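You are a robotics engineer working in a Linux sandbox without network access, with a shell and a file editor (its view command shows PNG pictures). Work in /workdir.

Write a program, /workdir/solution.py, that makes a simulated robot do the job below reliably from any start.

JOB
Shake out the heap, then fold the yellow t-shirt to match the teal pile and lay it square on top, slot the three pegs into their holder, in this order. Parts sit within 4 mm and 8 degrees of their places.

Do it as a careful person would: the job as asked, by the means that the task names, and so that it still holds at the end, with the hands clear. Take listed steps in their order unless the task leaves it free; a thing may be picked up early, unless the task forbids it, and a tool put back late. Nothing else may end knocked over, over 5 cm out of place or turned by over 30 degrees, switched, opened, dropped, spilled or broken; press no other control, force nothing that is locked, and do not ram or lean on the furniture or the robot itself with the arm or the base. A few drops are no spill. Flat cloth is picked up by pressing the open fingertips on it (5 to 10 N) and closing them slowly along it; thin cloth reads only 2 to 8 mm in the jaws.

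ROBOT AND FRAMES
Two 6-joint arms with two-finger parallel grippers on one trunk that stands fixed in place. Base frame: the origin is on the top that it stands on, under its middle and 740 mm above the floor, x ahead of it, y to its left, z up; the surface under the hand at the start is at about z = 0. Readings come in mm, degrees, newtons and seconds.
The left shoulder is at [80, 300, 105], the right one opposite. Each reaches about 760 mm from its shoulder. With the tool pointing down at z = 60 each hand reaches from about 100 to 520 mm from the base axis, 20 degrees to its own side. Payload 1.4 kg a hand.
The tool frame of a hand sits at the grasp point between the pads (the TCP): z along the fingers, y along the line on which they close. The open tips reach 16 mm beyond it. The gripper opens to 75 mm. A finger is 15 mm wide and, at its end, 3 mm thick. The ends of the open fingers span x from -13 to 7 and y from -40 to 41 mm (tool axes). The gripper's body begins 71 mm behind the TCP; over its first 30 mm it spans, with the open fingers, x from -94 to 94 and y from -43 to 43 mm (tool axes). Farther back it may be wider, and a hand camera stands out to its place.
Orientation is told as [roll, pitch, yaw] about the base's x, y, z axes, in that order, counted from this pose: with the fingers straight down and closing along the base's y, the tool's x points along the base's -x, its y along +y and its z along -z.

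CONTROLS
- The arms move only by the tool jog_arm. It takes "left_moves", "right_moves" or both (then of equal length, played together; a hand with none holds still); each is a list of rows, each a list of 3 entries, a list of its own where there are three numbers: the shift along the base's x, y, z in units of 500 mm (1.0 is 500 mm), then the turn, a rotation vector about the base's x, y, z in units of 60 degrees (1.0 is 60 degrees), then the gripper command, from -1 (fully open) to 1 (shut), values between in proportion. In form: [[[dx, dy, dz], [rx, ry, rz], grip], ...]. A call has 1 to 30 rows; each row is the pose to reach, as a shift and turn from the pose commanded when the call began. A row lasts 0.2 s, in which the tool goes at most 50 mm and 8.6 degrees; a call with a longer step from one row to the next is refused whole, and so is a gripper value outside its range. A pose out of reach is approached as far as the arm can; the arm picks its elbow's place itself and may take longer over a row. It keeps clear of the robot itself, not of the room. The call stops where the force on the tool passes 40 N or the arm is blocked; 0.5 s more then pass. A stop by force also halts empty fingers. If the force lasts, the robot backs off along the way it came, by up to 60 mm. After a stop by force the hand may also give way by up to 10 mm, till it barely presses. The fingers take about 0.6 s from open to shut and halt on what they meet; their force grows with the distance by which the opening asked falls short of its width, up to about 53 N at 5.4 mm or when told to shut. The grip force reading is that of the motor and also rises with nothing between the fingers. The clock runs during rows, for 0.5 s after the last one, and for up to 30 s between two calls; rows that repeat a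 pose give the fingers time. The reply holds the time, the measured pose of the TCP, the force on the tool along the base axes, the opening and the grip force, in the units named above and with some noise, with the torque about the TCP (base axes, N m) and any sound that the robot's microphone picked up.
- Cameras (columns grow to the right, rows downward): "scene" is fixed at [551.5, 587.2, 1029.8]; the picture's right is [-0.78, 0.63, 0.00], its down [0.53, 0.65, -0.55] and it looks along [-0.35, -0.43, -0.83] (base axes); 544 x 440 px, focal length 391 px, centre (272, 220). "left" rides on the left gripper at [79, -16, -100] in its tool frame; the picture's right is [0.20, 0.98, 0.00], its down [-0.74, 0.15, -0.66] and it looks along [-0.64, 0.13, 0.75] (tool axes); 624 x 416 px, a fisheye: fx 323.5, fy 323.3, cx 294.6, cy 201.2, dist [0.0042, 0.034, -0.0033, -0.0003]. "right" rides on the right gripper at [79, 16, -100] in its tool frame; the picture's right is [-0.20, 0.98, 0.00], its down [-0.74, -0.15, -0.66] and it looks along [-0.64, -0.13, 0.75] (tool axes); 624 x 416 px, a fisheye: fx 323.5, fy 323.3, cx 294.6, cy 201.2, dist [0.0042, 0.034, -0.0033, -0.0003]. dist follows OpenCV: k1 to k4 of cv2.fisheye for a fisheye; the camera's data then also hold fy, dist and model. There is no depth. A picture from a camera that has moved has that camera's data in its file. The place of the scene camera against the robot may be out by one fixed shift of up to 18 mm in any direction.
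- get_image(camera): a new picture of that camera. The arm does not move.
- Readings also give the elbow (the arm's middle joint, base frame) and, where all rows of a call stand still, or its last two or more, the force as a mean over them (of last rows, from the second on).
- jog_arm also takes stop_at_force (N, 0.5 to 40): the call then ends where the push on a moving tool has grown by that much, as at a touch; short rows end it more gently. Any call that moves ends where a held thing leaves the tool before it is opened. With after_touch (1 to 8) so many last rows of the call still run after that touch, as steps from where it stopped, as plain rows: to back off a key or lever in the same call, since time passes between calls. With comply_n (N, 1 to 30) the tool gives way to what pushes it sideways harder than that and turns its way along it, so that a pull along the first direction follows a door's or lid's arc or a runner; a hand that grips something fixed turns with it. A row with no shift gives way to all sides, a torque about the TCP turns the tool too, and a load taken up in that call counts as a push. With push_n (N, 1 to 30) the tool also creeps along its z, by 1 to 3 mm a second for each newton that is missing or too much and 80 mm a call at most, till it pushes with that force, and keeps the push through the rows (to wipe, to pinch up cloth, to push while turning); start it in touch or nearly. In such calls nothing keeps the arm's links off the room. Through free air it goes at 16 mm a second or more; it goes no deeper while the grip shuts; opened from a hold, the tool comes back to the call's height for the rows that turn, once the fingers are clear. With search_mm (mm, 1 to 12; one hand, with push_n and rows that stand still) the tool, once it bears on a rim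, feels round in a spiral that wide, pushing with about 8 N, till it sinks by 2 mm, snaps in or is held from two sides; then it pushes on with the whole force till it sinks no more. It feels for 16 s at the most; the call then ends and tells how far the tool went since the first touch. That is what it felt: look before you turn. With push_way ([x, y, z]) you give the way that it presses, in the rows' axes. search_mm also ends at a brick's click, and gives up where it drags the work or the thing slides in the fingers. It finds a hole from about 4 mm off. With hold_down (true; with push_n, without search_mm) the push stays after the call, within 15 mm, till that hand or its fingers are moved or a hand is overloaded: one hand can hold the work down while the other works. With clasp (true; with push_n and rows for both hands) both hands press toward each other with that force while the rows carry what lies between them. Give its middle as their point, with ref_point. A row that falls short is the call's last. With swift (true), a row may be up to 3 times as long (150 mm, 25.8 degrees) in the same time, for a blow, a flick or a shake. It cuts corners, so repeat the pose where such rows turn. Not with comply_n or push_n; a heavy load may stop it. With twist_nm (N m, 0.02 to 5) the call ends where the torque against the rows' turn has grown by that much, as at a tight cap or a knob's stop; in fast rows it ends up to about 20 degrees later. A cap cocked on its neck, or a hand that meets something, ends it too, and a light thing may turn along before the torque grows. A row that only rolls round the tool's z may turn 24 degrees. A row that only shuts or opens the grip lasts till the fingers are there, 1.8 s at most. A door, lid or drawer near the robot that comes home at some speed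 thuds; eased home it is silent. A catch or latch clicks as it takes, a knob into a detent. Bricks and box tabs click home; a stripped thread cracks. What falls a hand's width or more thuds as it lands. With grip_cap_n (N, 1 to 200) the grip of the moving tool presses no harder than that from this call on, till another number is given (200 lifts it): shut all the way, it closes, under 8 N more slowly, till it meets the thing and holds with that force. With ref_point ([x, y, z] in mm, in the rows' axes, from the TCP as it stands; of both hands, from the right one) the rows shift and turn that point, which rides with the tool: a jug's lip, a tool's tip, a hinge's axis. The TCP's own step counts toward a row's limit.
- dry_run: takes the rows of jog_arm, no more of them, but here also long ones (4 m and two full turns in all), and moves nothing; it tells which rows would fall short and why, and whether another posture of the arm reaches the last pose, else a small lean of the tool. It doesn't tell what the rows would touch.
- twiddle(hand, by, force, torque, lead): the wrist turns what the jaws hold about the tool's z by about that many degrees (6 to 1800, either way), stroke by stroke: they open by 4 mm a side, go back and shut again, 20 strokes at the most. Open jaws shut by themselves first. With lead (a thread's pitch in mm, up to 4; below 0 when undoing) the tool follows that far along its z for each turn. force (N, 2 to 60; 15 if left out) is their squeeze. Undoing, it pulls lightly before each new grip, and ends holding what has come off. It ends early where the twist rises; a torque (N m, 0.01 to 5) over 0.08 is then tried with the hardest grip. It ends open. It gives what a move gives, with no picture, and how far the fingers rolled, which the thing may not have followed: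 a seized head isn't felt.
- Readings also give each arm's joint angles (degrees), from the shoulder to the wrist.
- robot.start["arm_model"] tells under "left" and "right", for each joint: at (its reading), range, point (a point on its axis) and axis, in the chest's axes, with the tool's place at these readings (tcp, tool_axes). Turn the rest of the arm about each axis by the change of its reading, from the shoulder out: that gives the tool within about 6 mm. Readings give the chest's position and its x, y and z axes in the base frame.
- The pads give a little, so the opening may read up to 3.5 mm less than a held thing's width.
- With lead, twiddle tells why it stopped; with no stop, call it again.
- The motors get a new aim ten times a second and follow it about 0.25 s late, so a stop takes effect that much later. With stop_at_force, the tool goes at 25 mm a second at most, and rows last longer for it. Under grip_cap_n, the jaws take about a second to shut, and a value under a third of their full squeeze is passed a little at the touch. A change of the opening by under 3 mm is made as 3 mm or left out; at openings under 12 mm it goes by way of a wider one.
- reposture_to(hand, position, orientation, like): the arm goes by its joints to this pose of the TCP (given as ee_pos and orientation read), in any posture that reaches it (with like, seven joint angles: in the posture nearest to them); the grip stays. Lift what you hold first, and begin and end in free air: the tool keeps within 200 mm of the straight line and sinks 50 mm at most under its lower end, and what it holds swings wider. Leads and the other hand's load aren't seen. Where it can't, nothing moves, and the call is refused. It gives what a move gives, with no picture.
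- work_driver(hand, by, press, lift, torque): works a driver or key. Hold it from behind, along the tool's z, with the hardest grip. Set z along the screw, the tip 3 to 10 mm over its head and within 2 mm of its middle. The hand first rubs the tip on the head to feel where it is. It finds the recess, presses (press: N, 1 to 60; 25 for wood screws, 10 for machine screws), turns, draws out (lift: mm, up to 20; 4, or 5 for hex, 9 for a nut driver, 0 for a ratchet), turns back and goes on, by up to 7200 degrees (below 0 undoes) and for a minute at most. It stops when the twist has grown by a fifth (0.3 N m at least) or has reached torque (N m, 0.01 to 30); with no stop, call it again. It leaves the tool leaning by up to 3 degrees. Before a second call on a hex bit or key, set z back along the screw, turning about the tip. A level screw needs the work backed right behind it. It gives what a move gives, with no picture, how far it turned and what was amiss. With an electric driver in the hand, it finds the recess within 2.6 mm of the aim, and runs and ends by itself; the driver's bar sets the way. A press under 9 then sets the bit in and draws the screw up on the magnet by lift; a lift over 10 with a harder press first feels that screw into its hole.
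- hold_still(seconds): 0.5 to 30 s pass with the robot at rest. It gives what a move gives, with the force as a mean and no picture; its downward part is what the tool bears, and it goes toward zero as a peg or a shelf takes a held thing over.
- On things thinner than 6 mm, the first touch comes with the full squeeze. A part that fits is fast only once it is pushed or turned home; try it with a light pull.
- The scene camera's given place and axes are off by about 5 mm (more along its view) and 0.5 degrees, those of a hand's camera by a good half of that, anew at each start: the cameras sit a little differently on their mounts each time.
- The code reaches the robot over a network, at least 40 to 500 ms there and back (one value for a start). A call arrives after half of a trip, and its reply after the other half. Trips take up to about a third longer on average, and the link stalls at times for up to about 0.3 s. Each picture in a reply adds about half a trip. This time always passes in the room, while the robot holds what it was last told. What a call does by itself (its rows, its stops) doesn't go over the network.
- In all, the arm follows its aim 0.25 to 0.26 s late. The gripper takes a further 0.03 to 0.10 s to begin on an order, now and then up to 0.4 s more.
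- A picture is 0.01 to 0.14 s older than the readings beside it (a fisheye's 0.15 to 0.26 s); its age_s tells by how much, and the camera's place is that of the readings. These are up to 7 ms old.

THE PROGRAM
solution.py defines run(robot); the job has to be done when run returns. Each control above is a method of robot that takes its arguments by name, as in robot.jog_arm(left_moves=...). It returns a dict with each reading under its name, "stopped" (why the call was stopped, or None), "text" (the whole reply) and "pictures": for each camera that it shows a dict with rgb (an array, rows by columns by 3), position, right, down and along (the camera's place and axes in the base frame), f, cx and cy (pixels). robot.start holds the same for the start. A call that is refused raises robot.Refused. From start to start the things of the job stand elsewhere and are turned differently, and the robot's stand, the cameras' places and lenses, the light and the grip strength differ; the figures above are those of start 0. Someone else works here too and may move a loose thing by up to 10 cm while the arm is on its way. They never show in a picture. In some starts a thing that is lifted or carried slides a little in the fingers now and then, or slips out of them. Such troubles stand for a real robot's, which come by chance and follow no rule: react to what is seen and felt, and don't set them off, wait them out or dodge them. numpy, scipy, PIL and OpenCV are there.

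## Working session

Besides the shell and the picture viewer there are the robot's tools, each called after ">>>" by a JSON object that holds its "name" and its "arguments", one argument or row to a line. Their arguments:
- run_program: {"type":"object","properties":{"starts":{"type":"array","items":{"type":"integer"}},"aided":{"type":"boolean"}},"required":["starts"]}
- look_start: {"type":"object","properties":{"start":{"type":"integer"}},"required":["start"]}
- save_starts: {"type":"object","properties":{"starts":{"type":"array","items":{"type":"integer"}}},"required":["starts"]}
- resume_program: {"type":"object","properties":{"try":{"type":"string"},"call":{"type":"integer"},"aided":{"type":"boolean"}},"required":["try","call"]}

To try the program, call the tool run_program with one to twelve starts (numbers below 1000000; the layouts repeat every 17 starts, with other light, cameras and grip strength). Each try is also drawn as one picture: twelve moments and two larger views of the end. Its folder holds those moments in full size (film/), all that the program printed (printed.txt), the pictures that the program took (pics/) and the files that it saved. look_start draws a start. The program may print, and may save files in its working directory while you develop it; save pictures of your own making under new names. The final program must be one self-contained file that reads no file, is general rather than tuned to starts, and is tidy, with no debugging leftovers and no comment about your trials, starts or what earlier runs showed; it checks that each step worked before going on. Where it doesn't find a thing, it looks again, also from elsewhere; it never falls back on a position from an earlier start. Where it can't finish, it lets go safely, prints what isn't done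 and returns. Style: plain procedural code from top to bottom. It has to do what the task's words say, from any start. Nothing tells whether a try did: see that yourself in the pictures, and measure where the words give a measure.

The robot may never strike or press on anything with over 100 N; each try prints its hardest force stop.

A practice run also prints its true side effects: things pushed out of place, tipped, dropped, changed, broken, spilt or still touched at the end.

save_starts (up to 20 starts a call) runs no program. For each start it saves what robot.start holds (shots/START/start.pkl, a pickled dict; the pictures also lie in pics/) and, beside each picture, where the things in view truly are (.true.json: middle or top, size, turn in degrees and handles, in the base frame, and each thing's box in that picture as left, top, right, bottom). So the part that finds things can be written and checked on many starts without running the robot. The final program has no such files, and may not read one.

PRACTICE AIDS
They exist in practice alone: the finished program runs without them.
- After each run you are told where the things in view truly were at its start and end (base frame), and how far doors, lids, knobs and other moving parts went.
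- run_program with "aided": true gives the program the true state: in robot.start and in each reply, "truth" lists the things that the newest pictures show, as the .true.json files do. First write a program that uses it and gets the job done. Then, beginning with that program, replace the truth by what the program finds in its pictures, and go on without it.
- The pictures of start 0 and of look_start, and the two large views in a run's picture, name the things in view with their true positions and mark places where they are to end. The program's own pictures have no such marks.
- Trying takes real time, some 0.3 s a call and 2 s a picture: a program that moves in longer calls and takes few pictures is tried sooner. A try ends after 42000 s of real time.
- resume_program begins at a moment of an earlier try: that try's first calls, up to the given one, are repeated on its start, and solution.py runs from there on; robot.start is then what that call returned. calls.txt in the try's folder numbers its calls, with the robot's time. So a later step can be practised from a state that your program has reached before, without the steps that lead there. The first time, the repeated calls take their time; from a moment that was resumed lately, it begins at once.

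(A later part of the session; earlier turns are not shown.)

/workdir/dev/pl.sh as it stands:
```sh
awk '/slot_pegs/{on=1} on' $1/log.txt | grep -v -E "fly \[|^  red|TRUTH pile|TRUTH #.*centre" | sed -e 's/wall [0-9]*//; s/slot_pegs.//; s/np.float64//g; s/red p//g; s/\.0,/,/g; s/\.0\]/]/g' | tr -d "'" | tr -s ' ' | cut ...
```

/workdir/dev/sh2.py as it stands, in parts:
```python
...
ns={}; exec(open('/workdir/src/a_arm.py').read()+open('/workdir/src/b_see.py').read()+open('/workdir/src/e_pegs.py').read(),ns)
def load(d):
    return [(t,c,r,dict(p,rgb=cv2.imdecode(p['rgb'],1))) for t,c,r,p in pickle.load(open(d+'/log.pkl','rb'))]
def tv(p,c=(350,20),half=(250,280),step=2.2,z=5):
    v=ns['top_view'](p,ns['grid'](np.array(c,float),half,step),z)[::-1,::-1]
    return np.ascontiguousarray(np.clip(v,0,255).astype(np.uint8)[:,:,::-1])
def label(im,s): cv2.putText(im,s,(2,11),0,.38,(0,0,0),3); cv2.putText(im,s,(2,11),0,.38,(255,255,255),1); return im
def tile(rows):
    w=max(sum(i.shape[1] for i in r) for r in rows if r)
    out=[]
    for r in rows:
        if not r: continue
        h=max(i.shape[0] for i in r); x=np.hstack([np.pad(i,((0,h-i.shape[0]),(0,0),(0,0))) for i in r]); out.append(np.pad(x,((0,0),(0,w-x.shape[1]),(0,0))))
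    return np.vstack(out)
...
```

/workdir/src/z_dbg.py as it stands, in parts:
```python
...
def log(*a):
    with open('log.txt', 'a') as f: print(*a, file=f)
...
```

```bash
cd /workdir; grep -h -A7 "out of reach" runs/023_*/log.txt | grep -v TRUTH | cut -c1-260 | head -70
```

```text
#140 shake_out.lay_crosswise.carry t 266.1 wall 6051  ['left hand out of reach, approached as far as the arm can: row 20 (row 20: joint 4 at its end (1 is at the shoulder); short by 12.0 mm and 2.0 degrees)']
    left [448.8 235.4 375.8] err [270. 190. 364.] [4.1, 68.7, 119.1] F [3.2, 1.3, 2.1] w 2.3
    right [320.5  -8.6 378.6] err [-120.  -54.  367.] [-72.2, -13.8, -179.0] F [-1.5, 1.2, -2.9] w 3.5
#141 shake_out.lay_crosswise.carry t 267.4 wall 6071  ['left hand out of reach, approached as far as the arm can: row 2 (row 2: joint 6 at its end (1 is at the shoulder); short by 8.0 mm and 5.0 degrees)']
    left [440.2 237.8 370.3] err [261. 193. 358.] [9.0, 68.8, 127.4] F [2.0, 0.9, 1.9] w 2.3
    right [322.6  16.7 364.6] err [-118.  -28.  353.] [-78.0, -1.0, -175.9] F [2.4, 0.8, 1.4] w 3.5
#142 shake_out.lay_crosswise.carry t 268.6 wall 6091  ['left hand out of reach, approached as far as the arm can: row 2 (row 2: joint 6 at its end (1 is at the shoulder); short by 28.0 mm and 6.0 degrees)']
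    left [437.2 224.6 348.9] err [258. 180. 337.] [10.8, 63.4, 128.1] F [2.3, 2.2, 1.9] w 2.3
    right [319.4  -5.  325.4] err [-121.  -50.  313.] [-72.5, -12.6, -178.9] F [-1.5, -0.5, -1.5] w 3.5
#143 shake_out.lay_crosswise.let_go t 271.0 wall 6124  
    left [433.  192.6 408.6] err [ 2.  2. -1.] [-20.0, 65.8, 93.8] F [-3.3, -0.7, -3.9] w 18.3
    right [325.6 -38.4 394.5] err [-0.  0.  2.] [-73.8, -10.7, 175.1] F [2.4, 0.3, 3.7] w 19.7
  fly [-40, -28, -28, -20, -20]
#144 shake_out.see_shirt.park t 274.7 wall 6132  
--
#57 shake_out.lay_in_lane.take_hem t 92.3 wall 1829  ['right hand out of reach, approached as far as the arm can: row 9 (row 9: joint 4 at its end (1 is at the shoulder); short by 8.0 mm and 4.0 degrees)']
    left [163.2 134.6  53.7] err [ 4.  2. -6.] [5.9, 14.5, -85.8] F [-0.5, -1.6, 1.0] w 39.3
    right [ 200.6 -112.4   73.4] err [ 1.  1. 13.] [2.2, 26.7, 24.9] F [-2.1, -2.2, -1.2] w 38.9
  refine left [156. 140.] guess [0. 0.] shift [12.  0.] agreed 0.94
    snap 11
  refine right [ 170. -138.] guess [0. 0.] shift [15. -2.] agreed 0.97
    snap 2
#60 shake_out.lay_in_lane.take_hem t 94.2 wall 1845  
--
#145 fold_sides.fold_side.take t 249.5 wall 3344  ["left hand out of reach, approached as far as the arm can: row 1 (row 1: the arm would meet the robot's body; short by 0.0 mm and 0.0 degrees)"]
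    left [ 209.9 -167.     8.5] err [ -2. -17.  -0.] [4.8, -34.4, -10.9] F [-1.4, 0.2, 0.4] w 36.3
#147 fold_sides.fold_side.carry t 252.0 wall 3428  
    left [ 211.2 -164.8   13.2] err [ 1.  2. -3.] [-16.5, -6.3, 2.9] F [1.5, -5.3, 0.6] w 2.1
  fly [-40, -28, -28, -20, -20]
#148 fold_sides.fold_side.take t 255.5 wall 3539  
    right [ 496.7 -219.8   59.4] err [-2.  6.  0.] [5.7, -12.1, 3.8] F [2.4, 0.0, 1.4] w 36.7
  refine right [ 504. -226.] guess [0. 0.] shift [ 0. -2.] agreed 0.97
--
#192 stack.carry.go t 251.8 wall 4972  ['left hand out of reach, approached as far as the arm can: row 3 (row 3: the arm would meet the other arm; short by 3.0 mm and 1.0 degrees)']
    left [ 142.2 -426.3  239.3] err [-213.  -27.  168.] [-152.8, -76.8, 54.4] F [-0.7, 4.3, -2.8] w 3.2
    right [ 162.8 -560.8  234.7] err [-215.  -29.  168.] [19.6, -35.7, -133.3] F [1.4, 0.1, 1.9] w 6.1
#197 stack.let_go.go t 254.3 wall 5096  
    left [ 147.9 -379.6  301. ] err [-0.  0.  1.] [-151.4, -72.7, 44.4] F [1.6, -3.0, -0.2] w 21.2
#198 stack.carry.go t 257.4 wall 5232  ['right hand out of reach, approached as far as the arm can: row 12 (row 12: the arm would meet the other arm; short by 15.0 mm and 3.0 degrees)']
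    right [ 292.7 -545.4  131.9] err [-85. -14.  65.] [26.2, -26.3, -121.2] F [-1.0, -1.0, 0.2] w 6.1
#200 stack.let_go.go t 258.9 wall 5291  ['right hand out of reach, approached as far as the arm can: row 4 (row 4: the arm would meet the other arm; short by 15.0 mm and 6.0 degrees)']
    right [ 296.4 -547.1  136.8] err [-43.  -4. -59.] [27.1, -25.9, -121.2] F [-1.3, 1.8, -1.2] w 24.1
  fly [-32, -20, -20, -12, -12]
#201 stack.out_of_the_way.fly t 261.4 wall 5304  
    left [325.2 152.1 148.1] err [-5.  2. -2.] [-3.3, -17.9, 1.6] F [1.1, -1.0, 1.4] w 21.2
  fly [-40, -28, -28, -20, -20]
#202 see_stack.park.fly t 263.4 wall 5310  
    left [142.  542.2 152.3] err [-3.  7.  2.] [1.0, -18.2, 70.1] F [-0.2, 2.4, 1.3] w 21.2
```

```bash
cd /workdir; cat dev/mont.py; python dev/mont.py /tmp/a.png 5 0.5 'runs/023_start15/v*_stack_[slr]*.jpg' 'runs/023_start18/v*_stack_[slr]*.jpg' 'runs/023_start25/v*_stack_[slr]*.jpg' 'runs/023_start30/v*_stack_[slr]*.jpg' 'runs/023_start33/v*_stack_[slr]*.jpg'
```

```text
import sys,glob,os
from PIL import Image,ImageDraw
# usage: mont.py out cols scale file-or-glob...
out,cols,sc=sys.argv[1],int(sys.argv[2]),float(sys.argv[3])
F=[f for g in sys.argv[4:] for f in sorted(glob.glob(g))]
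I=[Image.open(f).convert('RGB') for f in F]
w=int(max(i.width for i in I)*sc); h=int(max(i.height for i in I)*sc)
im=Image.new('RGB',(w*cols,h*((len(I)+cols-1)//cols)))
for k,(f,i) in enumerate(zip(F,I)):
    i=i.resize((int(i.width*sc),int(i.height*sc)),Image.LANCZOS)
    d=ImageDraw.Draw(i); t='/'.join(f.replace('/pics','').split('/')[-2:])[:-4]; d.rectangle((0,0,6*len(t)+4,11),fill=0); d.text((2,0),t,fill=(255,255,255))
    im.paste(i,((k%cols)*w,(k//cols)*h))
im.save(out); print(len(F),im.size)
30 (1560, 1320)
```

View /tmp/a.png

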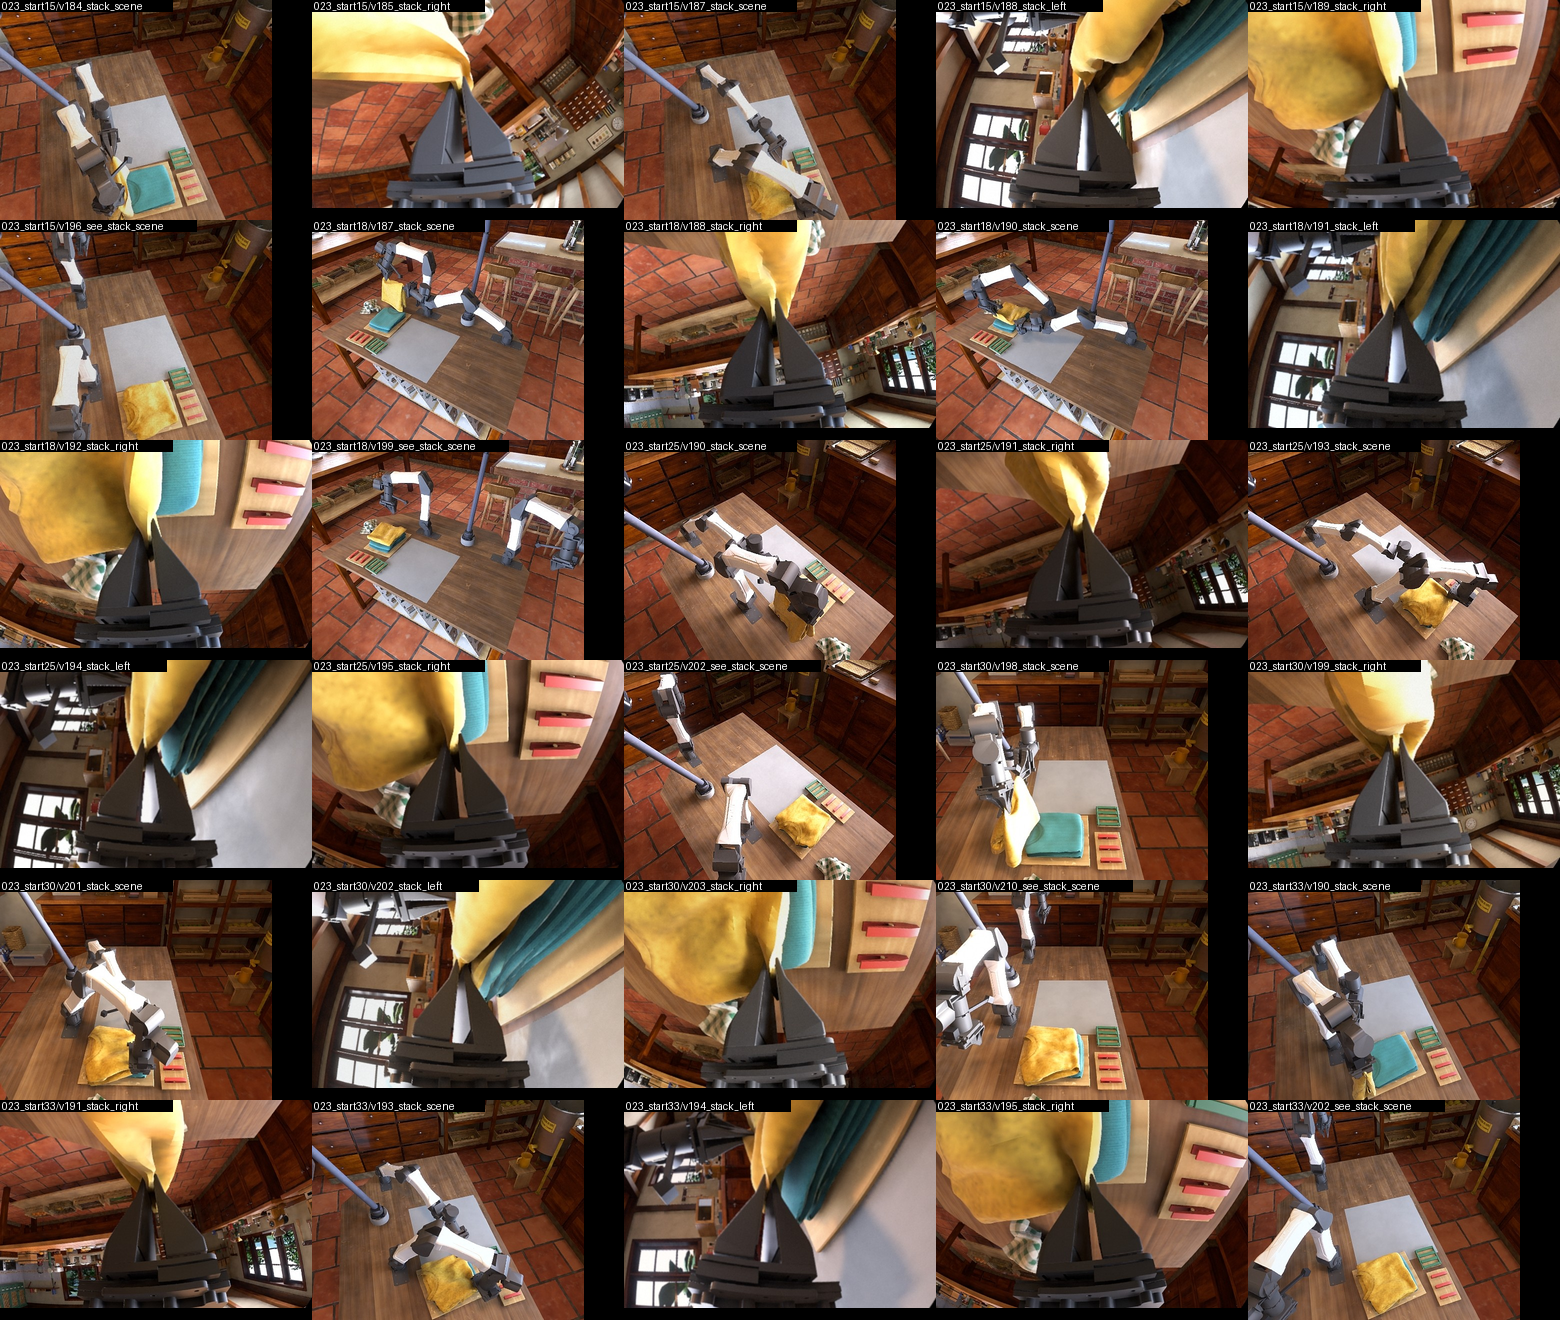

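```bash
cd /workdir; cat > dev/pile.py <<'E'
import sys; sys.path.insert(0,'/workdir/dev')
from sh2 import *
rows=[]
for d in sys.argv[1:]:
    L=load(d)
    P=[k for e in L if e[0].startswith('stack.see_pile') for k in (e[2].get('truth') or []) if 'teal' in k['name'] and k['centre'][2]>30]
    if not P: continue
    pile=P[0]; c=np.array(pile['centre'][:2]); u=ns['heading'](pile['yaw']-90); v=ns['left_of'](u)
    out=d.split('start')[-1]+':'
    def ext(pts): s,t=(pts-c)@u,(pts-c)@v; return np.round([np.percentile(s,.3),np.percentile(s,99.7),np.percentile(t,.3),np.percentile(t,99.7)]).astype(int)
    for t,cm,r,p in L:
        if t.startswith('stack.see_pile'):
            pts=ns['footprint'](p,ns['teal'],c,200,1,(12,50) if cm=='scene' else (38,)); e=ext(pts); out+=' %s %s c(%d,%d)'%(cm,e,(e[0]+e[1])/2,(e[2]+e[3])/2)
    E=[e for e in L if e[0]=='stack' and e[1]=='right']
    if len(E)>1:
        p=E[1][3]; pts=ns['footprint'](p,ns['teal'],c,200,1,(40,))
        if len(pts): out+=' end %s'%ext(pts)
        im=tv(p,c,(165,165),1.2,40); px=lambda P:np.int32(np.round((165-(np.array(P)[...,:2]-c))/1.2))[...,::-1].copy()
        cv2.polylines(im,[px([c+u*a*114.5+v*b*94.5 for a,b in((1,1),(1,-1),(-1,-1),(-1,1))])],True,(255,0,0),1); rows.append(label(im,d[-3:]))
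    y=[k for k in L[-1][2]['truth'] if 'yellow' in k['name']]
    if y: C=np.array(y[0]['corners'])[:,:2]-c; out+=' Y '+str(np.round(C@np.c_[u,v]).astype(int).tolist())
    P2=[k for k in L[-1][2]['truth'] if 'teal' in k['name']]
    print(out, [(k['centre'],k['yaw']) for k in P2 if k['centre'][2]>30][:1], pile['centre'], pile.get('size'))
cv2.imwrite('/tmp/a.png',tile([rows[:5],rows[5:]]))
E
python dev/pile.py runs/023_start{8,13,15,16,18,21,25,30,32,33}
```

```text
8: scene [-106  101  -90   84] c(-2,-3) right [-96 114 -80  96] c(9,8) Y [[-123, 28], [-207, -43], [-131, -169], [51, -92]] [([284.0, -476.0, 39.0], 95.0)] [284.0, -476.0, 39.0] [189.0, 229.0, 21.0]
13: scene [-117   86  -94   78] c(-15,-8) right [-121   95 -100   79] c(-13,-10) end [ 53 100 -93 -15] Y [[-98, 114], [-77, -94], [88, -96], [87, 84]] [([279.0, -495.0, 39.0], 89.0)] [279.0, -495.0, 39.0] [189.0, 229.0, 21.0]
15: scene [-103  107  -92   81] c(2,-5) right [-99 111 -84  90] c(6,3) end [100 119 -71  -1] Y [[103, 96], [-88, 98], [-77, -120], [113, -87]] [([290.0, -496.0, 39.0], 89.0)] [290.0, -496.0, 39.0] [189.0, 229.0, 21.0]
16: scene [-76 116 -76  85] c(20,4) right [-109  102  -92   86] c(-3,-3) end [ 64 107 -83   3] Y [[92, 77], [-99, 92], [-107, -108], [100, -89]] [([275.0, -451.0, 39.0], 97.0)] [274.0, -451.0, 39.0] [189.0, 229.0, 21.0]
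18: scene [-84 118 -85  80] c(17,-2) right [-93 117 -83  91] c(12,4) end [ 76 121 -78  -5] Y [[91, 85], [-100, 97], [-103, -109], [86, -99]] [([275.0, -494.0, 39.0], 96.0)] [275.0, -494.0, 39.0] [189.0, 229.0, 21.0]
21: scene [-108  106  -91   85] c(-1,-3) right [-121   89  -93   79] c(-16,-7) Y [[78, 142], [-93, -56], [96, -115], [214, 33]] [([277.0, -469.0, 39.0], 95.0)] [277.0, -469.0, 39.0] [189.0, 229.0, 21.0]
25: scene [-97 103 -90  86] c(3,-2) right [-100  112  -81   95] c(6,7) end [ 88 119 -74   9] Y [[101, 81], [-92, 102], [-88, -103], [102, -88]] [([284.0, -476.0, 39.0], 95.0)] [284.0, -476.0, 39.0] [189.0, 229.0, 21.0]
30: scene [-110   99  -91   76] c(-5,-7) right [-116   95  -98   76] c(-10,-11) end [ 61  99 -93  -1] Y [[78, 86], [-89, 104], [-90, -120], [98, -89]] [([279.0, -495.0, 39.0], 89.0)] [279.0, -495.0, 39.0] [189.0, 229.0, 21.0]
32: scene [-97 100 -86  86] c(1,0) right [-101  109  -85   89] c(4,2) end [ 71 116 -78   0] Y [[76, 87], [-121, 96], [-101, -116], [84, -86]] [([290.0, -496.0, 39.0], 89.0)] [290.0, -496.0, 39.0] [189.0, 229.0, 21.0]
33: scene [-107  100  -91   82] c(-3,-4) right [-111   99  -85   88] c(-6,1) end [ 75 110 -77   0] Y [[88, 83], [-104, 99], [-90, -120], [95, -95]] [([275.0, -451.0, 39.0], 97.0)] [274.0, -451.0, 39.0] [189.0, 229.0, 21.0]
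```

View /tmp/a.png

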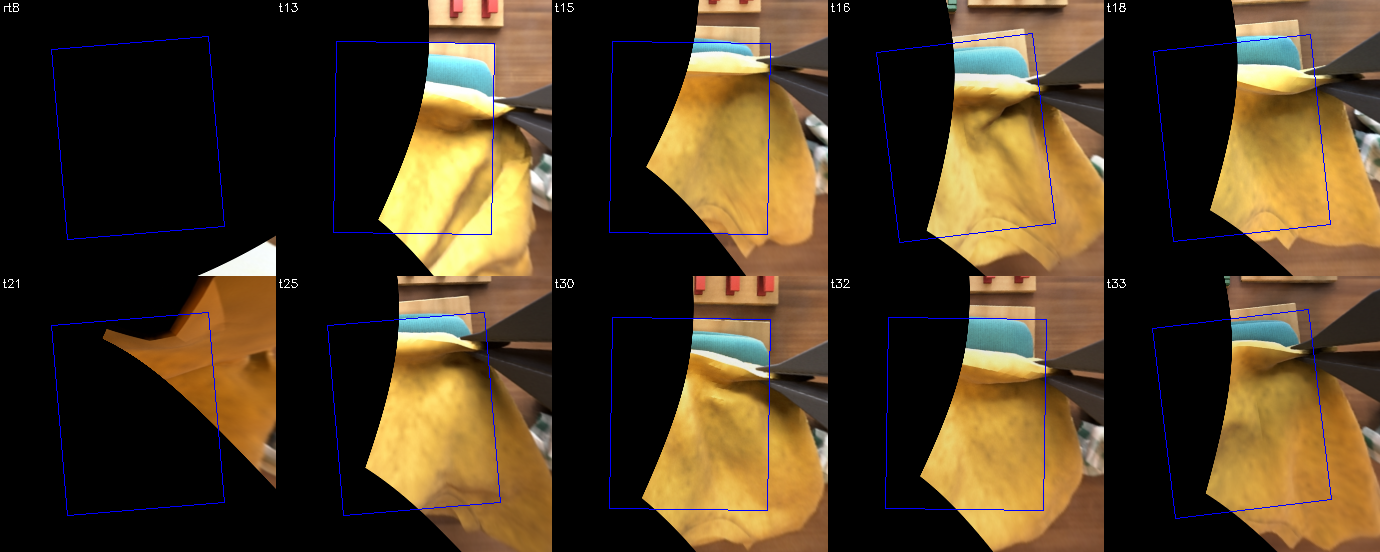

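```bash
cd /workdir; python - <<'E'
import json
for i in (13,15,16,8,1,4,0,3,6):
    T=json.load(open(f'shots/{i}/pics/000_scene.true.json'))['things']
    print(i,[(t['name'],t['centre'],t['yaw'],t.get('size')) for t in T if 'teal' in t['name'] or 'laund' in t['name']])
E
for i in 13 30 15 32 16 33 8 25; do echo $i $(grep "errors {" runs/023_start$i/log.txt | cut -c1-330); done; python -c "
import json;print(json.dumps(json.load(open('shots/13/pics/000_scene.true.json')))[:3000])"
```

```text
13 [('folded teal t-shirt', [279.0, -495.0, 39.0], 89.0, [189.0, 229.0, 21.0]), ('folded teal t-shirt', [280.0, -497.0, 18.0], 87.0, [189.0, 229.0, 21.0]), ('laundry board', [281.0, -498.0, 4.0], 88.0, [220.0, 270.0, 8.0])]
15 [('folded teal t-shirt', [290.0, -496.0, 39.0], 89.0, [189.0, 229.0, 21.0]), ('folded teal t-shirt', [291.0, -498.0, 18.0], 87.0, [189.0, 229.0, 21.0]), ('laundry board', [292.0, -499.0, 4.0], 88.0, [220.0, 270.0, 8.0])]
16 [('folded teal t-shirt', [274.0, -451.0, 39.0], 97.0, [189.0, 229.0, 21.0]), ('folded teal t-shirt', [274.0, -458.0, 18.0], 95.0, [189.0, 229.0, 21.0]), ('laundry board', [278.0, -453.0, 4.0], 96.0, [220.0, 270.0, 8.0])]
8 [('folded teal t-shirt', [284.0, -476.0, 39.0], 95.0, [189.0, 229.0, 21.0]), ('folded teal t-shirt', [283.0, -482.0, 18.0], 92.0, [189.0, 229.0, 21.0]), ('laundry board', [287.0, -479.0, 4.0], 93.0, [220.0, 270.0, 8.0])]
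1 [('folded teal t-shirt', [275.0, -494.0, 39.0], 96.0, [189.0, 229.0, 21.0]), ('folded teal t-shirt', [274.0, -501.0, 18.0], 93.0, [189.0, 229.0, 21.0]), ('laundry board', [278.0, -497.0, 4.0], 95.0, [220.0, 270.0, 8.0])]
4 [('folded teal t-shirt', [277.0, -469.0, 39.0], 95.0, [189.0, 229.0, 21.0]), ('folded teal t-shirt', [276.0, -475.0, 18.0], 93.0, [189.0, 229.0, 21.0]), ('laundry board', [280.0, -471.0, 4.0], 94.0, [220.0, 270.0, 8.0])]
0 [('folded teal t-shirt', [282.0, -361.0, 39.0], 92.0, [189.0, 229.0, 21.0]), ('folded teal t-shirt', [283.0, -365.0, 18.0], 90.0, [189.0, 229.0, 21.0]), ('laundry board', [285.0, -364.0, 4.0], 91.0, [220.0, 270.0, 8.0])]
3 [('folded teal t-shirt', [282.0, -498.0, 39.0], 91.0, [189.0, 229.0, 21.0]), ('folded teal t-shirt', [284.0, -501.0, 18.0], 89.0, [189.0, 229.0, 21.0]), ('laundry board', [285.0, -501.0, 4.0], 90.0, [220.0, 270.0, 8.0])]
6 [('folded teal t-shirt', [287.0, -481.0, 39.0], 87.0, [189.0, 229.0, 21.0]), ('folded teal t-shirt', [288.0, -481.0, 18.0], 85.0, [189.0, 229.0, 21.0]), ('laundry board', [289.0, -484.0, 4.0], 86.0, [220.0, 270.0, 8.0])]
13 errors {'left': [-0.9, 0.1, 0.2, 0.8, -0.9, 0.9, 1.1, 1.3, -0.7, 0.9, 0.2, 0.2, 0.1], 'right': [0.3, 0.4, 0.5, 2.7, -2.8, -1.5, 1.0, 1.1, 2.4, 2.5, -0.2, 0.3, -0.2], 'scene': [-16.9, -1.3, 3.2, 0.1, 0.5, -0.5]}
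30 errors {'left': [-0.0, 0.2, 0.3, 0.4, -1.5, 0.7, 1.2, 2.1, -0.2, 1.0, 0.0, 0.1, 0.0], 'right': [-0.5, 0.5, 0.1, 2.9, -2.0, -2.1, 1.4, 0.6, -0.2, 0.7, 0.3, 0.1, -0.0], 'scene': [-13.0, 6.4, -1.6, -0.7, -0.1, -0.4]}
15 errors {'left': [1.3, 0.7, 0.3, 0.4, -1.9, -1.4, 1.3, 1.0, -0.1, 1.1, -0.0, 0.1, -0.0], 'right': [0.2, 0.2, 0.3, -0.8, 0.9, 0.3, 1.2, 0.4, 0.5, 0.8, -0.2, 0.0, -0.0], 'scene': [2.8, 5.1, -4.4, -0.5, 0.1, -0.0]}
32 errors {'left': [1.3, 0.5, 0.1, 0.9, -2.0, -1.1, 1.3, 0.5, 0.4, 0.8, -0.1, 0.1, -0.1], 'right': [0.4, 0.3, 0.4, -0.8, 0.4, 0.9, 1.0, 1.6, 0.9, 1.8, -0.3, 0.2, -0.0], 'scene': [5.4, -0.7, -7.8, -0.6, 0.2, 0.3]}
16 errors {'left': [-0.3, -0.0, 0.1, 1.2, 1.8, 3.6, 1.3, 0.0, -0.9, 0.4, -0.0, 0.0, 0.2], 'right': [-0.4, 0.1, 0.4, 0.5, 0.3, 4.1, 1.1, 0.9, -0.4, 0.9, 0.1, 0.3, 0.1], 'scene': [-9.6, -1.9, -2.5, 0.2, -0.7, 0.2]}
33 errors {'left': [-0.1, 0.6, 0.6, 1.1, 0.2, 4.4, 1.4, -1.1, 1.3, 0.3, -0.3, -0.2, 0.0], 'right': [-0.3, 0.4, 0.4, 1.2, 0.4, 3.8, 1.4, 0.2, -1.1, -0.2, 0.1, -0.0, 0.2], 'scene': [0.4, -0.7, -0.3, -0.6, -0.1, 0.2]}
8 errors {'left': [1.1, 0.5, 0.4, 4.8, -1.1, 1.5, 1.5, -0.9, 0.3, -0.5, -0.2, -0.1, 0.0], 'right': [1.0, -0.3, 0.2, 0.1, 1.3, -0.1, 1.1, 1.9, 0.4, -0.1, -0.2, 0.2, -0.0], 'scene': [1.4, -6.3, 2.7, -0.4, 0.0, 0.5]}
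25 errors {'left': [1.9, 0.2, 0.2, 4.6, -2.5, 1.8, 1.4, -0.5, -0.1, -0.7, -0.2, 0.1, 0.1], 'right': [1.0, -0.4, 0.1, 0.2, 0.7, -0.1, 1.2, -0.2, 1.5, -0.3, -0.4, -0.1, -0.1], 'scene': [2.7, -0.6, -9.4, -0.5, 0.5, 1.1]}
{"time_s": 0.0, "things": [{"name": "yellow t-shirt", "centre": [347.0, 174.0, 33.0], "corners": [[319.0, 286.0, 6.0], [253.0, 192.0, 18.0], [421.0, 75.0, 5.0], [447.0, 125.0, 1.0]], "top_z": 115.0, "own_corners": [[412.0, 177.0, 2.0], [357.0, 179.0, 1.0], [319.0, 272.0, 1.0], [404.0, 96.0, 6.0]], "lies_open": 0.2, "neck": [265.0, 180.0, 2.0], "box": [203, 135, 281, 188]}, {"name": "peg holder", "centre": [505.0, -397.0, 8.0], "size": [100.0, 96.0, 16.0], "yaw": 88.0, "tilt": 0, "foot_top_z": [0.0, 16.0], "box": [382, 266, 437, 315]}, {"name": "red peg", "centre": [489.0, -597.0, 17.0], "size": [13.0, 76.0, 17.0], "yaw": 89.0, "tilt": 0, "foot_top_z": [8.0, 25.0], "box": [443, 348, 473, 370]}, {"name": "red peg", "centre": [489.0, -550.0, 17.0], "size": [13.0, 76.0, 17.0], "yaw": 89.0, "tilt": 0, "foot_top_z": [8.0, 25.0], "box": [430, 331, 460, 353]}, {"name": "red peg", "centre": [490.0, -503.0, 17.0], "size": [13.0, 76.0, 17.0], "yaw": 89.0, "tilt": 0, "foot_top_z": [8.0, 25.0], "box": [418, 316, 447, 336]}, {"name": "folded teal t-shirt", "centre": [279.0, -495.0, 39.0], "size": [189.0, 229.0, 21.0], "yaw": 89.0, "tilt": 0, "foot_top_z": [29.0, 50.0], "box": [303, 323, 418, 417]}, {"name": "folded teal t-shirt", "centre": [280.0, -497.0, 18.0], "size": [189.0, 229.0, 21.0], "yaw": 87.0, "tilt": 0, "foot_top_z": [6.0, 30.0], "box": [331, 372, 420, 420]}, {"name": "laundry board", "centre": [281.0, -498.0, 4.0], "size": [220.0, 270.0, 8.0], "yaw": 88.0, "tilt": 0, "foot_top_z": [0.0, 8.0], "box": [284, 305, 436, 440]}, {"name": "checked napkin", "centre":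 [223.0, -722.0, 25.0], "corners": [[222.0, -648.0, 3.0], [148.0, -725.0, 39.0], [192.0, -816.0, 8.0], [313.0, -754.0, 2.0]], "top_z": 78.0, "own_corners": [[254.0, -725.0, 1.0], [195.0, -649.0, 5.0], [148.0, -725.0, 39.0], [313.0, -754.0, 2.0]], "lies_open": 0.2}, {"name": "clothes peg board", "centre": [489.0, -550.0, 4.0], "size": [150.0, 100.0, 8.0], "yaw": 89.0, "tilt": 0, "foot_top_z": [0.0, 8.0], "box": [408, 309, 482, 381]}]}
```

```bash
cd /workdir; python - <<'E'
import re,glob,ast,numpy as np
for d in sorted(glob.glob('runs/0[12][0-9]_*')):
    try: txt=open(d+'/log.txt').read()
    except: continue
    piles=[tuple(ast.literal_eval(m)) for m in re.findall(r"TRUTH pile (\[.*?\])",txt)]
    out=[]
    if piles and np.ptp(piles,axis=0).max()>8: out.append(('pile',sorted(set(piles),key=piles.index)[:4]))
    prev=None
    for m in re.finditer(r"  TRUTH #(\d+) (\(.*)",txt):
        T=ast.literal_eval('['+m[2].replace(') (','),(')+']')
        h=[t[1] for t in T if t[0]=='peg h']
        if h:
            if prev is not None and np.linalg.norm(np.subtract(h[0],prev))>30: out.append(('holder',m[1],prev,h[0]))
            prev=h[0]
    for m in re.finditer(r"peg \[(.*?)\] .* was \[(.*?)\]",txt):
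        a,b=[np.array(x.split(),float) for x in m.groups()]
        if np.linalg.norm(a-b)>28: out.append(('peg',a.round().tolist(),b.round().tolist()))
    for m in re.finditer(r"refine (\w+) (\[.*?\]) guess \[(.*?)\] shift \[(.*?)\] agreed (\S+)",txt):
        if np.linalg.norm(np.array(m[4].split(),float))>38 or float(m[5])<.7: out.append(('refine',m[2],m[4],m[5]))
    if out: print(d[5:],str(out)[:330])
E
cat runs/023_start1/printed.txt | head -30
```

```text
012_start15 [('pile', [(290.0, -496.0, 39.0), (286.0, -215.0, 39.0), (282.0, -409.0, 39.0)])]
014_start1 [('pile', [(275.0, -494.0, 39.0), (291.0, -275.0, 39.0), (285.0, -505.0, 39.0)])]
014_start13 [('pile', [(279.0, -495.0, 39.0), (266.0, -274.0, 39.0), (239.0, -480.0, 39.0)])]
014_start15 [('pile', [(290.0, -496.0, 39.0), (300.0, -290.0, 39.0), (288.0, -484.0, 39.0)])]
014_start16 [('pile', [(274.0, -451.0, 39.0), (291.0, -279.0, 39.0), (285.0, -270.0, 39.0), (259.0, -450.0, 39.0)])]
014_start18 [('pile', [(275.0, -494.0, 39.0), (269.0, -292.0, 39.0), (272.0, -512.0, 36.0)])]
014_start25 [('pile', [(284.0, -476.0, 39.0), (269.0, -295.0, 39.0), (271.0, -460.0, 39.0)])]
014_start4 [('pile', [(277.0, -469.0, 39.0), (265.0, -293.0, 39.0), (270.0, -439.0, 39.0)])]
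015_start0 [('pile', [(282.0, -361.0, 39.0), (282.0, -212.0, 39.0), (288.0, -393.0, 39.0)])]
015_start1 [('pile', [(275.0, -494.0, 39.0), (273.0, -226.0, 39.0), (269.0, -501.0, 39.0)]), ('holder', '118', [502.0, -399.0, 8.0], [505.0, -342.0, 8.0]), ('holder', '120', [505.0, -342.0, 8.0], [520.0, -301.0, 8.0]), ('holder', '127', [537.0, -274.0, 8.0], [563.0, -208.0, 8.0]), ('holder', '129', [563.0, -208.0, 8.0], [584.0, -153.0, 8.0
015_start12 [('pile', [(280.0, -321.0, 39.0), (279.0, -217.0, 39.0), (276.0, -322.0, 39.0)])]
015_start13 [('pile', [(279.0, -495.0, 39.0), (230.0, -460.0, 39.0)])]
015_start2 [('pile', [(284.0, -519.0, 39.0), (294.0, -485.0, 39.0)])]
015_start3 [('pile', [(282.0, -498.0, 39.0), (279.0, -392.0, 39.0), (245.0, -501.0, 39.0)]), ('peg', [502.0, -507.0, 8.0], [531.0, -504.0, 8.0])]
015_start4 [('pile', [(277.0, -469.0, 39.0), (282.0, -220.0, 39.0), (283.0, -236.0, 39.0)]), ('holder', '80', [497.0, -393.0, 8.0], [496.0, -345.0, 8.0]), ('holder', '82', [496.0, -345.0, 8.0], [501.0, -298.0, 8.0]), ('holder', '84', [501.0, -298.0, 8.0], [506.0, -242.0, 8.0]), ('holder', '86', [506.0, -242.0, 8.0], [511.0, -188.0, 8.0]), 
015_start5 [('pile', [(282.0, -486.0, 39.0), (278.0, -427.0, 39.0), (262.0, -505.0, 39.0)])]
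015_start6 [('pile', [(287.0, -481.0, 39.0), (288.0, -389.0, 39.0), (291.0, -478.0, 39.0)]), ('peg', [493.0, -580.0, 8.0], [495.0, -530.0, 8.0]), ('peg', [500.0, -532.0, 8.0], [493.0, -580.0, 8.0]), ('peg', [492.0, -582.0, 8.0], [500.0, -532.0, 8.0]), ('peg', [500.0, -533.0, 8.0], [492.0, -582.0, 8.0])]
015_start7 [('pile', [(281.0, -501.0, 39.0), (253.0, -230.0, 39.0), (257.0, -260.0, 39.0)]), ('peg', [509.0, -612.0, 8.0], [474.0, -596.0, 8.0])]
015_start8 [('pile', [(284.0, -476.0, 39.0), (257.0, -456.0, 38.0)])]
015_start9 [('pile', [(278.0, -443.0, 39.0), (296.0, -194.0, 39.0), (296.0, -197.0, 39.0)])]
019_start4 [('peg', [489.0, -317.0, 8.0], [507.0, -343.0, 8.0]), ('peg', [488.0, -317.0, 8.0], [512.0, -342.0, 8.0]), ('peg', [490.0, -317.0, 8.0], [511.0, -343.0, 8.0]), ('peg', [489.0, -317.0, 8.0], [511.0, -343.0, 8.0])]
019_start7 [('peg', [495.0, -338.0, 8.0], [521.0, -356.0, 8.0]), ('peg', [496.0, -338.0, 8.0], [524.0, -356.0, 8.0]), ('peg', [496.0, -338.0, 8.0], [526.0, -356.0, 8.0]), ('peg', [497.0, -338.0, 8.0], [528.0, -356.0, 8.0])]
019_start8 [('peg', [490.0, -284.0, 8.0], [476.0, -310.0, 8.0]), ('peg', [492.0, -284.0, 8.0], [476.0, -309.0, 8.0])]
021_start0 [('refine', '[239. -74.]', '-1. 39.', '0.98')]
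021_start12 [('refine', '[427. 322.]', ' 18. -38.', '0.93'), ('refine', '[ 213. -139.]', '  6. -60.', '0.91'), ('refine', '[ 213. -142.]', ' -9. -55.', '0.95'), ('refine', '[ 213. -132.]', '  1. -58.', '0.93')]
021_start15 [('peg', [502.0, -509.0, 8.0], [494.0, -540.0, 8.0]), ('peg', [469.0, -306.0, 8.0], [496.0, -326.0, 8.0])]
021_start16 [('peg', [499.0, -378.0, 8.0], [470.0, -391.0, 8.0]), ('peg', [446.0, -317.0, 8.0], [447.0, -346.0, 8.0]), ('refine', '[166. 162.]', '37. 31.', '0.9')]
021_start3 [('peg', [485.0, -308.0, 8.0], [506.0, -327.0, 8.0])]
021_start4 [('pile', [(277.0, -469.0, 39.0), (274.0, -472.0, 39.0), (348.0, -455.0, 39.0), (343.0, -453.0, 39.0)]), ('peg', [482.0, -319.0, 8.0], [516.0, -349.0, 8.0]), ('peg', [491.0, -313.0, 8.0], [515.0, -342.0, 8.0]), ('peg', [491.0, -312.0, 8.0], [513.0, -342.0, 8.0]), ('refine', '[412. 232.]', ' 10. -42.', '0.98'), ('refine', '[412. 
021_start5 [('refine', '[ 521. -237.]', '-1. 44.', '0.9'), ('refine', '[ 521. -237.]', '-1. 46.', '0.88')]
021_start8 [('refine', '[248. 184.]', ' 12. -48.', '0.97'), ('refine', '[246. 184.]', '  4. -48.', '0.97'), ('refine', '[524. 249.]', ' 30. -42.', '0.98'), ('refine', '[524. 253.]', ' 10. -47.', '0.85'), ('refine', '[ 186. -138.]', ' -3. -90.', '0.82'), ('refine', '[ 183. -150.]', '-33. -62.', '0.95'), ('refine', '[ 185. -142.]', '-31. -60
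022_start16 [('peg', [501.0, -499.0, 8.0], [512.0, -541.0, 8.0])]
023_start1 [('refine', '[242. 234.]', '-25.  35.', '0.77'), ('refine', '[242. 234.]', '-38. -23.', '0.81'), ('refine', '[274. 169.]', ' 42. -32.', '0.96'), ('refine', '[273. 172.]', ' 38. -45.', '0.88'), ('refine', '[282. 228.]', '-25.  45.', '0.8'), ('refine', '[533. 181.]', '-35.  28.', '0.81')]
023_start25 [('refine', '[536. 259.]', '-18. -40.', '0.98'), ('refine', '[ 501. -201.]', '-35. -18.', '0.96'), ('refine', '[536. 259.]', '-18. -42.', '0.96'), ('refine', '[ 501. -205.]', '-35. -20.', '0.96')]
023_start30 [('refine', '[354. 418.]', '-40. -35.', '0.92'), ('refine', '[354. 418.]', '-62. -80.', '0.89'), ('refine', '[354. 418.]', ' -28. -118.', '0.94'), ('refine', '[354. 418.]', ' -18. -120.', '0.8')]
023_start32 [('refine', '[505. 261.]', '-30. -35.', '0.94'), ('refine', '[505. 262.]', '-28. -38.', '0.93'), ('refine', '[492. 275.]', '-25. -30.', '0.96'), ('refine', '[491. 278.]', '-22. -32.', '0.95')]
023_start33 [('refine', '[505. 255.]', '  0. -42.', '0.96'), ('refine', '[505. 256.]', '  2. -40.', '0.92')]
023_start4 [('refine', '[418. 344.]', '-45.  42.', '0.84'), ('refine', '[418. 344.]', '-90.  85.', '0.84'), ('refine', '[418. 344.]', '-135.  128.', '0.84'), ('refine', '[418. 344.]', '-170.  172.', '0.82'), ('refine', '[418. 344.]', '-200.  218.', '0.82'), ('refine', '[418. 344.]', '-232.  262.', '0.81'), ('refine', '[418. 344.]', '-268. 
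023_start8 [('refine', '[289. 197.]', '  0. -42.', '0.96'), ('refine', '[288. 197.]', ' -2. -45.', '0.97'), ('refine', '[539. 238.]', ' 12. -38.', '0.97')]
Trying again, as the cloth slipped from the fingers
STOPPED the shirt does not come to lie flat
```

```bash
cd /workdir; grep -B14 -A6 "peg \[ 512\.[0-9 ]* -541" runs/022_start16/log.txt | cut -c1-240; echo; grep -n "TRUTH pile" runs/021_start4/log.txt | awk '{print $1,$4,$5}' | uniq -f1; cat runs/021_start4/printed.txt | tail -5
```

```text
8: [277.0, -469.0,
284: [274.0, -472.0,
376: [348.0, -455.0,
626: [343.0, -453.0,
Trying again, as the holder is not where it was seen
Trying again, as the holder is not where it was seen
Trying again, as the holder is not where it was seen
Trying again, as the holder is not where it was seen
STOPPED not all pegs are in the holder
```

```bash
cd /workdir; grep -n -B14 -A8 "peg \[ *51[12]\.[0-9 ]* -54[01]" runs/022_start16/log.txt | cut -c1-240; echo; sed -n 284,376p runs/021_start4/log.txt | grep -v "^    [lr]" | cut -c1-150 | head -60
```

```text
  TRUTH pile [274.0, -472.0, 39.0] 95.0
  hem [ 301. -331.] 124.0 118.2 fit 0.84 width 325.0 length 156.0
  fly [-40, -28, -28, -20, -20]
#94 shake_out.take_heap.take t 144.4 wall 5433  
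  TRUTH #95 ('peg h', [497.0, -395.0, 8.0], 90.0, 0) ('red p', [499.0, -588.0, 17.0], 90.0, 0) ('red p', [499.0, -541.0, 17.0], 90.0, 0) ('red p', [49
  refine right [ 422. -114.] guess [ 26. -23.] shift [ 18. -35.] agreed 0.94
    snap 8
#96 shake_out.take_heap.take t 145.8 wall 5458  
#97 shake_out.take_heap.take t 148.5 wall 5580  
#98 shake_out.take_heap.carry t 149.6 wall 5643  
#99 shake_out.take_heap.let_go t 151.4 wall 5724  
  fly [-40, -28, -28, -20, -20]
#100 shake_out.take_heap.see_shirt t 154.1 wall 5734  
  TRUTH #101 ('peg h', [497.0, -395.0, 8.0], 90.0, 0) ('red p', [499.0, -588.0, 17.0], 90.0, 0) ('red p', [499.0, -541.0, 17.0], 90.0, 0) ('red p', [4
  TRUTH #101 {'centre': [289.0, -321.0, 31.0], 'corners': [[377.0, -132.0, 12.0], [138.0, -493.0, 61.0], [152.0, -511.0, 54.0], [439.0, -186.0, 6.0]],
  TRUTH pile [274.0, -472.0, 39.0] 95.0
  fly [-39, -27, -27, -19, -19]
#102 shake_out.take_heap.take t 158.0 wall 5755  
  TRUTH #103 ('peg h', [497.0, -395.0, 8.0], 90.0, 0) ('red p', [499.0, -588.0, 17.0], 90.0, 0) ('red p', [499.0, -541.0, 17.0], 90.0, 0) ('red p', [4
  refine left [392. -86.] guess [ 11. -37.] shift [ 14. -20.] agreed 0.92
  TRUTH #104 ('peg h', [497.0, -395.0, 8.0], 90.0, 0) ('red p', [499.0, -588.0, 17.0], 90.0, 0) ('red p', [499.0, -541.0, 17.0], 90.0, 0) ('red p', [4
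  refine right [ 100. -429.] guess [ 21. -30.] shift [ 29. -70.] agreed 0.83
  fly [-39, -27, -27, -19, -19]
#105 shake_out.take_heap.take t 160.2 wall 5788  
  TRUTH #106 ('peg h', [497.0, -395.0, 8.0], 90.0, 0) ('red p', [499.0, -588.0, 17.0], 90.0, 0) ('red p', [499.0, -541.0, 17.0], 90.0, 0) ('red p', [4
  refine left [392. -86.] guess [ 14. -20.] shift [  9. -20.] agreed 0.93
  TRUTH #107 ('peg h', [497.0, -395.0, 8.0], 90.0, 0) ('red p', [499.0, -588.0, 17.0], 90.0, 0) ('red p', [499.0, -541.0, 17.0], 90.0, 0) ('red p', [4
  refine right [ 100. -429.] guess [ 29. -70.] shift [ 29. -90.] agreed 0.86
    snap 10
#108 shake_out.take_heap.take t 161.9 wall 5871  
#109 shake_out.take_heap.take t 164.5 wall 6001  
MISS ['left', 'right']
#110 shake_out.take_heap.take t 166.6 wall 6066  
#111 shake_out.take_heap.take t 167.9 wall 6069  
  TRUTH #112 ('peg h', [497.0, -395.0, 8.0], 90.0, 0) ('red p', [499.0, -588.0, 17.0], 90.0, 0) ('red p', [499.0, -541.0, 17.0], 90.0, 0) ('red p', [4
  refine left [392. -86.] guess [  9. -20.] shift [  9. -20.] agreed 0.93
  TRUTH #113 ('peg h', [497.0, -395.0, 8.0], 90.0, 0) ('red p', [499.0, -588.0, 17.0], 90.0, 0) ('red p', [499.0, -541.0, 17.0], 90.0, 0) ('red p', [4
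  refine right [ 106. -421.] guess [ 29. -90.] shift [ 49. -58.] agreed 0.9
    snap -4
#114 shake_out.take_heap.take t 169.4 wall 6081  
  TRUTH #115 ('peg h', [497.0, -395.0, 8.0], 90.0, 0) ('red p', [499.0, -588.0, 17.0], 90.0, 0) ('red p', [499.0, -541.0, 17.0], 90.0, 0) ('red p', [4
  refine left [392. -86.] guess [  9. -20.] shift [  9. -20.] agreed 0.93
  TRUTH #116 ('peg h', [497.0, -395.0, 8.0], 90.0, 0) ('red p', [499.0, -588.0, 17.0], 90.0, 0) ('red p', [499.0, -541.0, 17.0], 90.0, 0) ('red p', [4
  refine right [ 103. -424.] guess [ 49. -58.] shift [ 51. -55.] agreed 0.76
    snap -2
#117 shake_out.take_heap.take t 171.0 wall 6115  
#118 shake_out.take_heap.take t 173.7 wall 6202  
MISS ['left']
#119 shake_out.take_heap.take t 175.8 wall 6280  
#120 shake_out.take_heap.take t 177.4 wall 6326  
  TRUTH #121 ('peg h', [497.0, -395.0, 8.0], 90.0, 0) ('red p', [499.0, -588.0, 17.0], 90.0, 0) ('red p', [499.0, -541.0, 17.0], 90.0, 0) ('red p', [4
  refine left [392. -86.] guess [  9. -20.] shift [  9. -20.] agreed 0.93
#122 shake_out.take_heap.take t 178.8 wall 6364  
#123 shake_out.take_heap.take t 181.5 wall 6426  
MISS ['left']
#124 shake_out.take_heap.take t 183.5 wall 6479  
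SETBACK the fingers do not get hold of the cloth
#125 shake_out.put_down.let_go t 185.4 wall 6526  
STOPPED the shirt does not come to lie flat
  TRUTH #126 ('peg h', [497.0, -395.0, 8.0], 90.0, 0) ('red p', [499.0, -588.0, 17.0], 90.0, 0) ('red p', [499.0, -541.0, 17.0], 90.0, 0) ('red p', [4
```

```bash
cd /workdir; STEP=3.6 C=380,60 H=300,440 python dev/sh2.py /tmp/b.jpg 'see_shirt_scene' runs/023_start4; STEP=3.6 C=380,60 H=300,440 SL=0,6 python dev/sh2.py /tmp/c.jpg 'see_shirt_scene' runs/023_start1;  STEP=3.6 C=380,60 H=300,440 SL=6,12 python dev/sh2.py /tmp/d.jpg 'see_shirt_scene' runs/023_start1; python -c "
import sys; sys.path.insert(0,'dev'); from sh2 import *
cv2.imwrite('/tmp/a.png',tile([[cv2.imread('/tmp/%s.jpg'%k)[:, :1470]] for k in 'bcd']))"; for i in 4 1; do grep -E "^#|SETBACK|MISS|hem \[|span|line" runs/023_start$i/log.txt | grep -vE "park|look_down|\.take t" | cut -c1-110 | sed 's/wall [0-9]*//; s/shake_out\.//' | head -64 | paste - - ; echo; done
```

```text
  hem [384. 277.] -156.0 -156.3 fit 0.86 width 289.0 length 168.0	#11 take_heap.see_heap t 11.9   
#12 take_heap.see_heap t 12.7   	#14 take_heap.see_heap t 14.1   
#15 take_heap.see_heap t 15.1   	#22 shake_and_lay.carry t 26.4   
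SETBACK the cloth slipped from the fingers	#23 put_down.go t 30.0   
#24 put_down.let_go t 32.1   	  hem [342. 500.] -144.0 -144.7 fit 0.9 width 338.0 length 206.0
MISS ['left']	MISS ['left']
MISS ['left']	SETBACK the fingers do not get hold of the cloth

  hem [297. 157.] 32.0 27.0 fit 0.58 width 281.0 length 157.0	#11 take_heap.see_heap t 15.6   
#12 take_heap.see_heap t 16.6   	#19 shake_and_lay.carry t 30.1   
#20 shake_and_lay.carry t 31.2   	span 315.4987518980268 tension -0.9991773850801217 excess 1.6568030963682077
#21 shake_and_lay.carry t 32.5   	span 386.2446489357937 tension 0.6514855089939141 excess 1.6568030963682077
#22 shake_and_lay.carry t 33.6   	span 435.63125947762234 tension 0.8498814844610744 excess 1.963497825453885
#23 shake_and_lay.carry t 34.8   	span 483.8535188601234 tension 1.1486023125287856 excess 2.8523681342033456
#24 shake_and_lay t 36.4  stopped in row 2 (right hand): the held thing left the tool; the c	#25 shake_and_lay.carry t 38.3   
SETBACK the cloth slipped from the fingers	#26 put_down.go t 42.3   
#27 put_down.let_go t 44.5   	  hem [373. 131.] 60.0 60.7 fit 0.72 width 276.0 length 154.0
#30 take_heap.see_heap t 51.7   	#31 take_heap.see_heap t 52.7   
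#37 take_heap.carry t 61.9   	#38 take_heap.let_go t 64.3   
#39 take_heap.see_shirt t 67.9   	#41 take_heap.see_heap t 71.6   
#42 take_heap.see_heap t 72.7   	MISS ['left']
#59 shake_and_lay.carry t 101.2   	#60 shake_and_lay.carry t 102.5   
span 305.2911260536079 tension 3.143472129811955 excess 7.91400653229644	#61 shake_and_lay.carry t 103.9   
span 341.75056951687276 tension 11.761515096534298 excess 24.684284800664017	#62 shake_and_lay t 105.8   
#63 shake_and_lay.carry t 107.7   	#64 shake_and_lay.carry t 111.2   
#65 shake_and_lay.let_go t 113.7   	  hem [623.  12.] 180.0 178.3 fit 0.88 width 360.0 length 293.0
#73 shake_and_lay.carry t 131.6   	#74 shake_and_lay.carry t 132.7   
span 397.0338457636415 tension 0.05281409208037584 excess 0.6869557416285375	#75 shake_and_lay.carry t 134.2   
span 443.38852535149766 tension 1.1009075879630714 excess 2.5096159477004676	#76 shake_and_lay.carry t 135.4   
span 485.62790083418156 tension 3.1012434131443247 excess 6.389928206358519	#77 shake_and_lay t 137.4   
#78 shake_and_lay.carry t 139.5   	#79 shake_and_lay.carry t 143.1   
#80 shake_and_lay.let_go t 145.4   	  hem [439. 135.] -44.0 -45.4 fit 0.92 width 300.0 length 384.0
#91 shake_and_lay.carry t 165.2   	#92 shake_and_lay.carry t 166.3   
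span 379.2339235258213 tension 2.742228768628247 excess 4.426299083534531	#93 shake_and_lay.carry t 167.5   
span 410.30609036460254 tension 6.404312955111917 excess 13.89021566414391	#94 shake_and_lay.carry t 168.5   
span 433.4266690998542 tension 9.802455658829539 excess 27.329926296518067	#95 shake_and_lay t 170.5   
#96 shake_and_lay.carry t 172.6   	#97 shake_and_lay.carry t 176.3   
#98 shake_and_lay.let_go t 178.6   	  hem [424. 179.] -88.0 -87.1 fit 1.0 width 318.0 length 429.0
  line [418. 179.] -80.4 width 284.0 length 430.0 filled 0.99	  neckline 1.02 flat False
#104 lay_crosswise.take_hem t 193.2   	#107 lay_crosswise.take_hem t 195.8   
```

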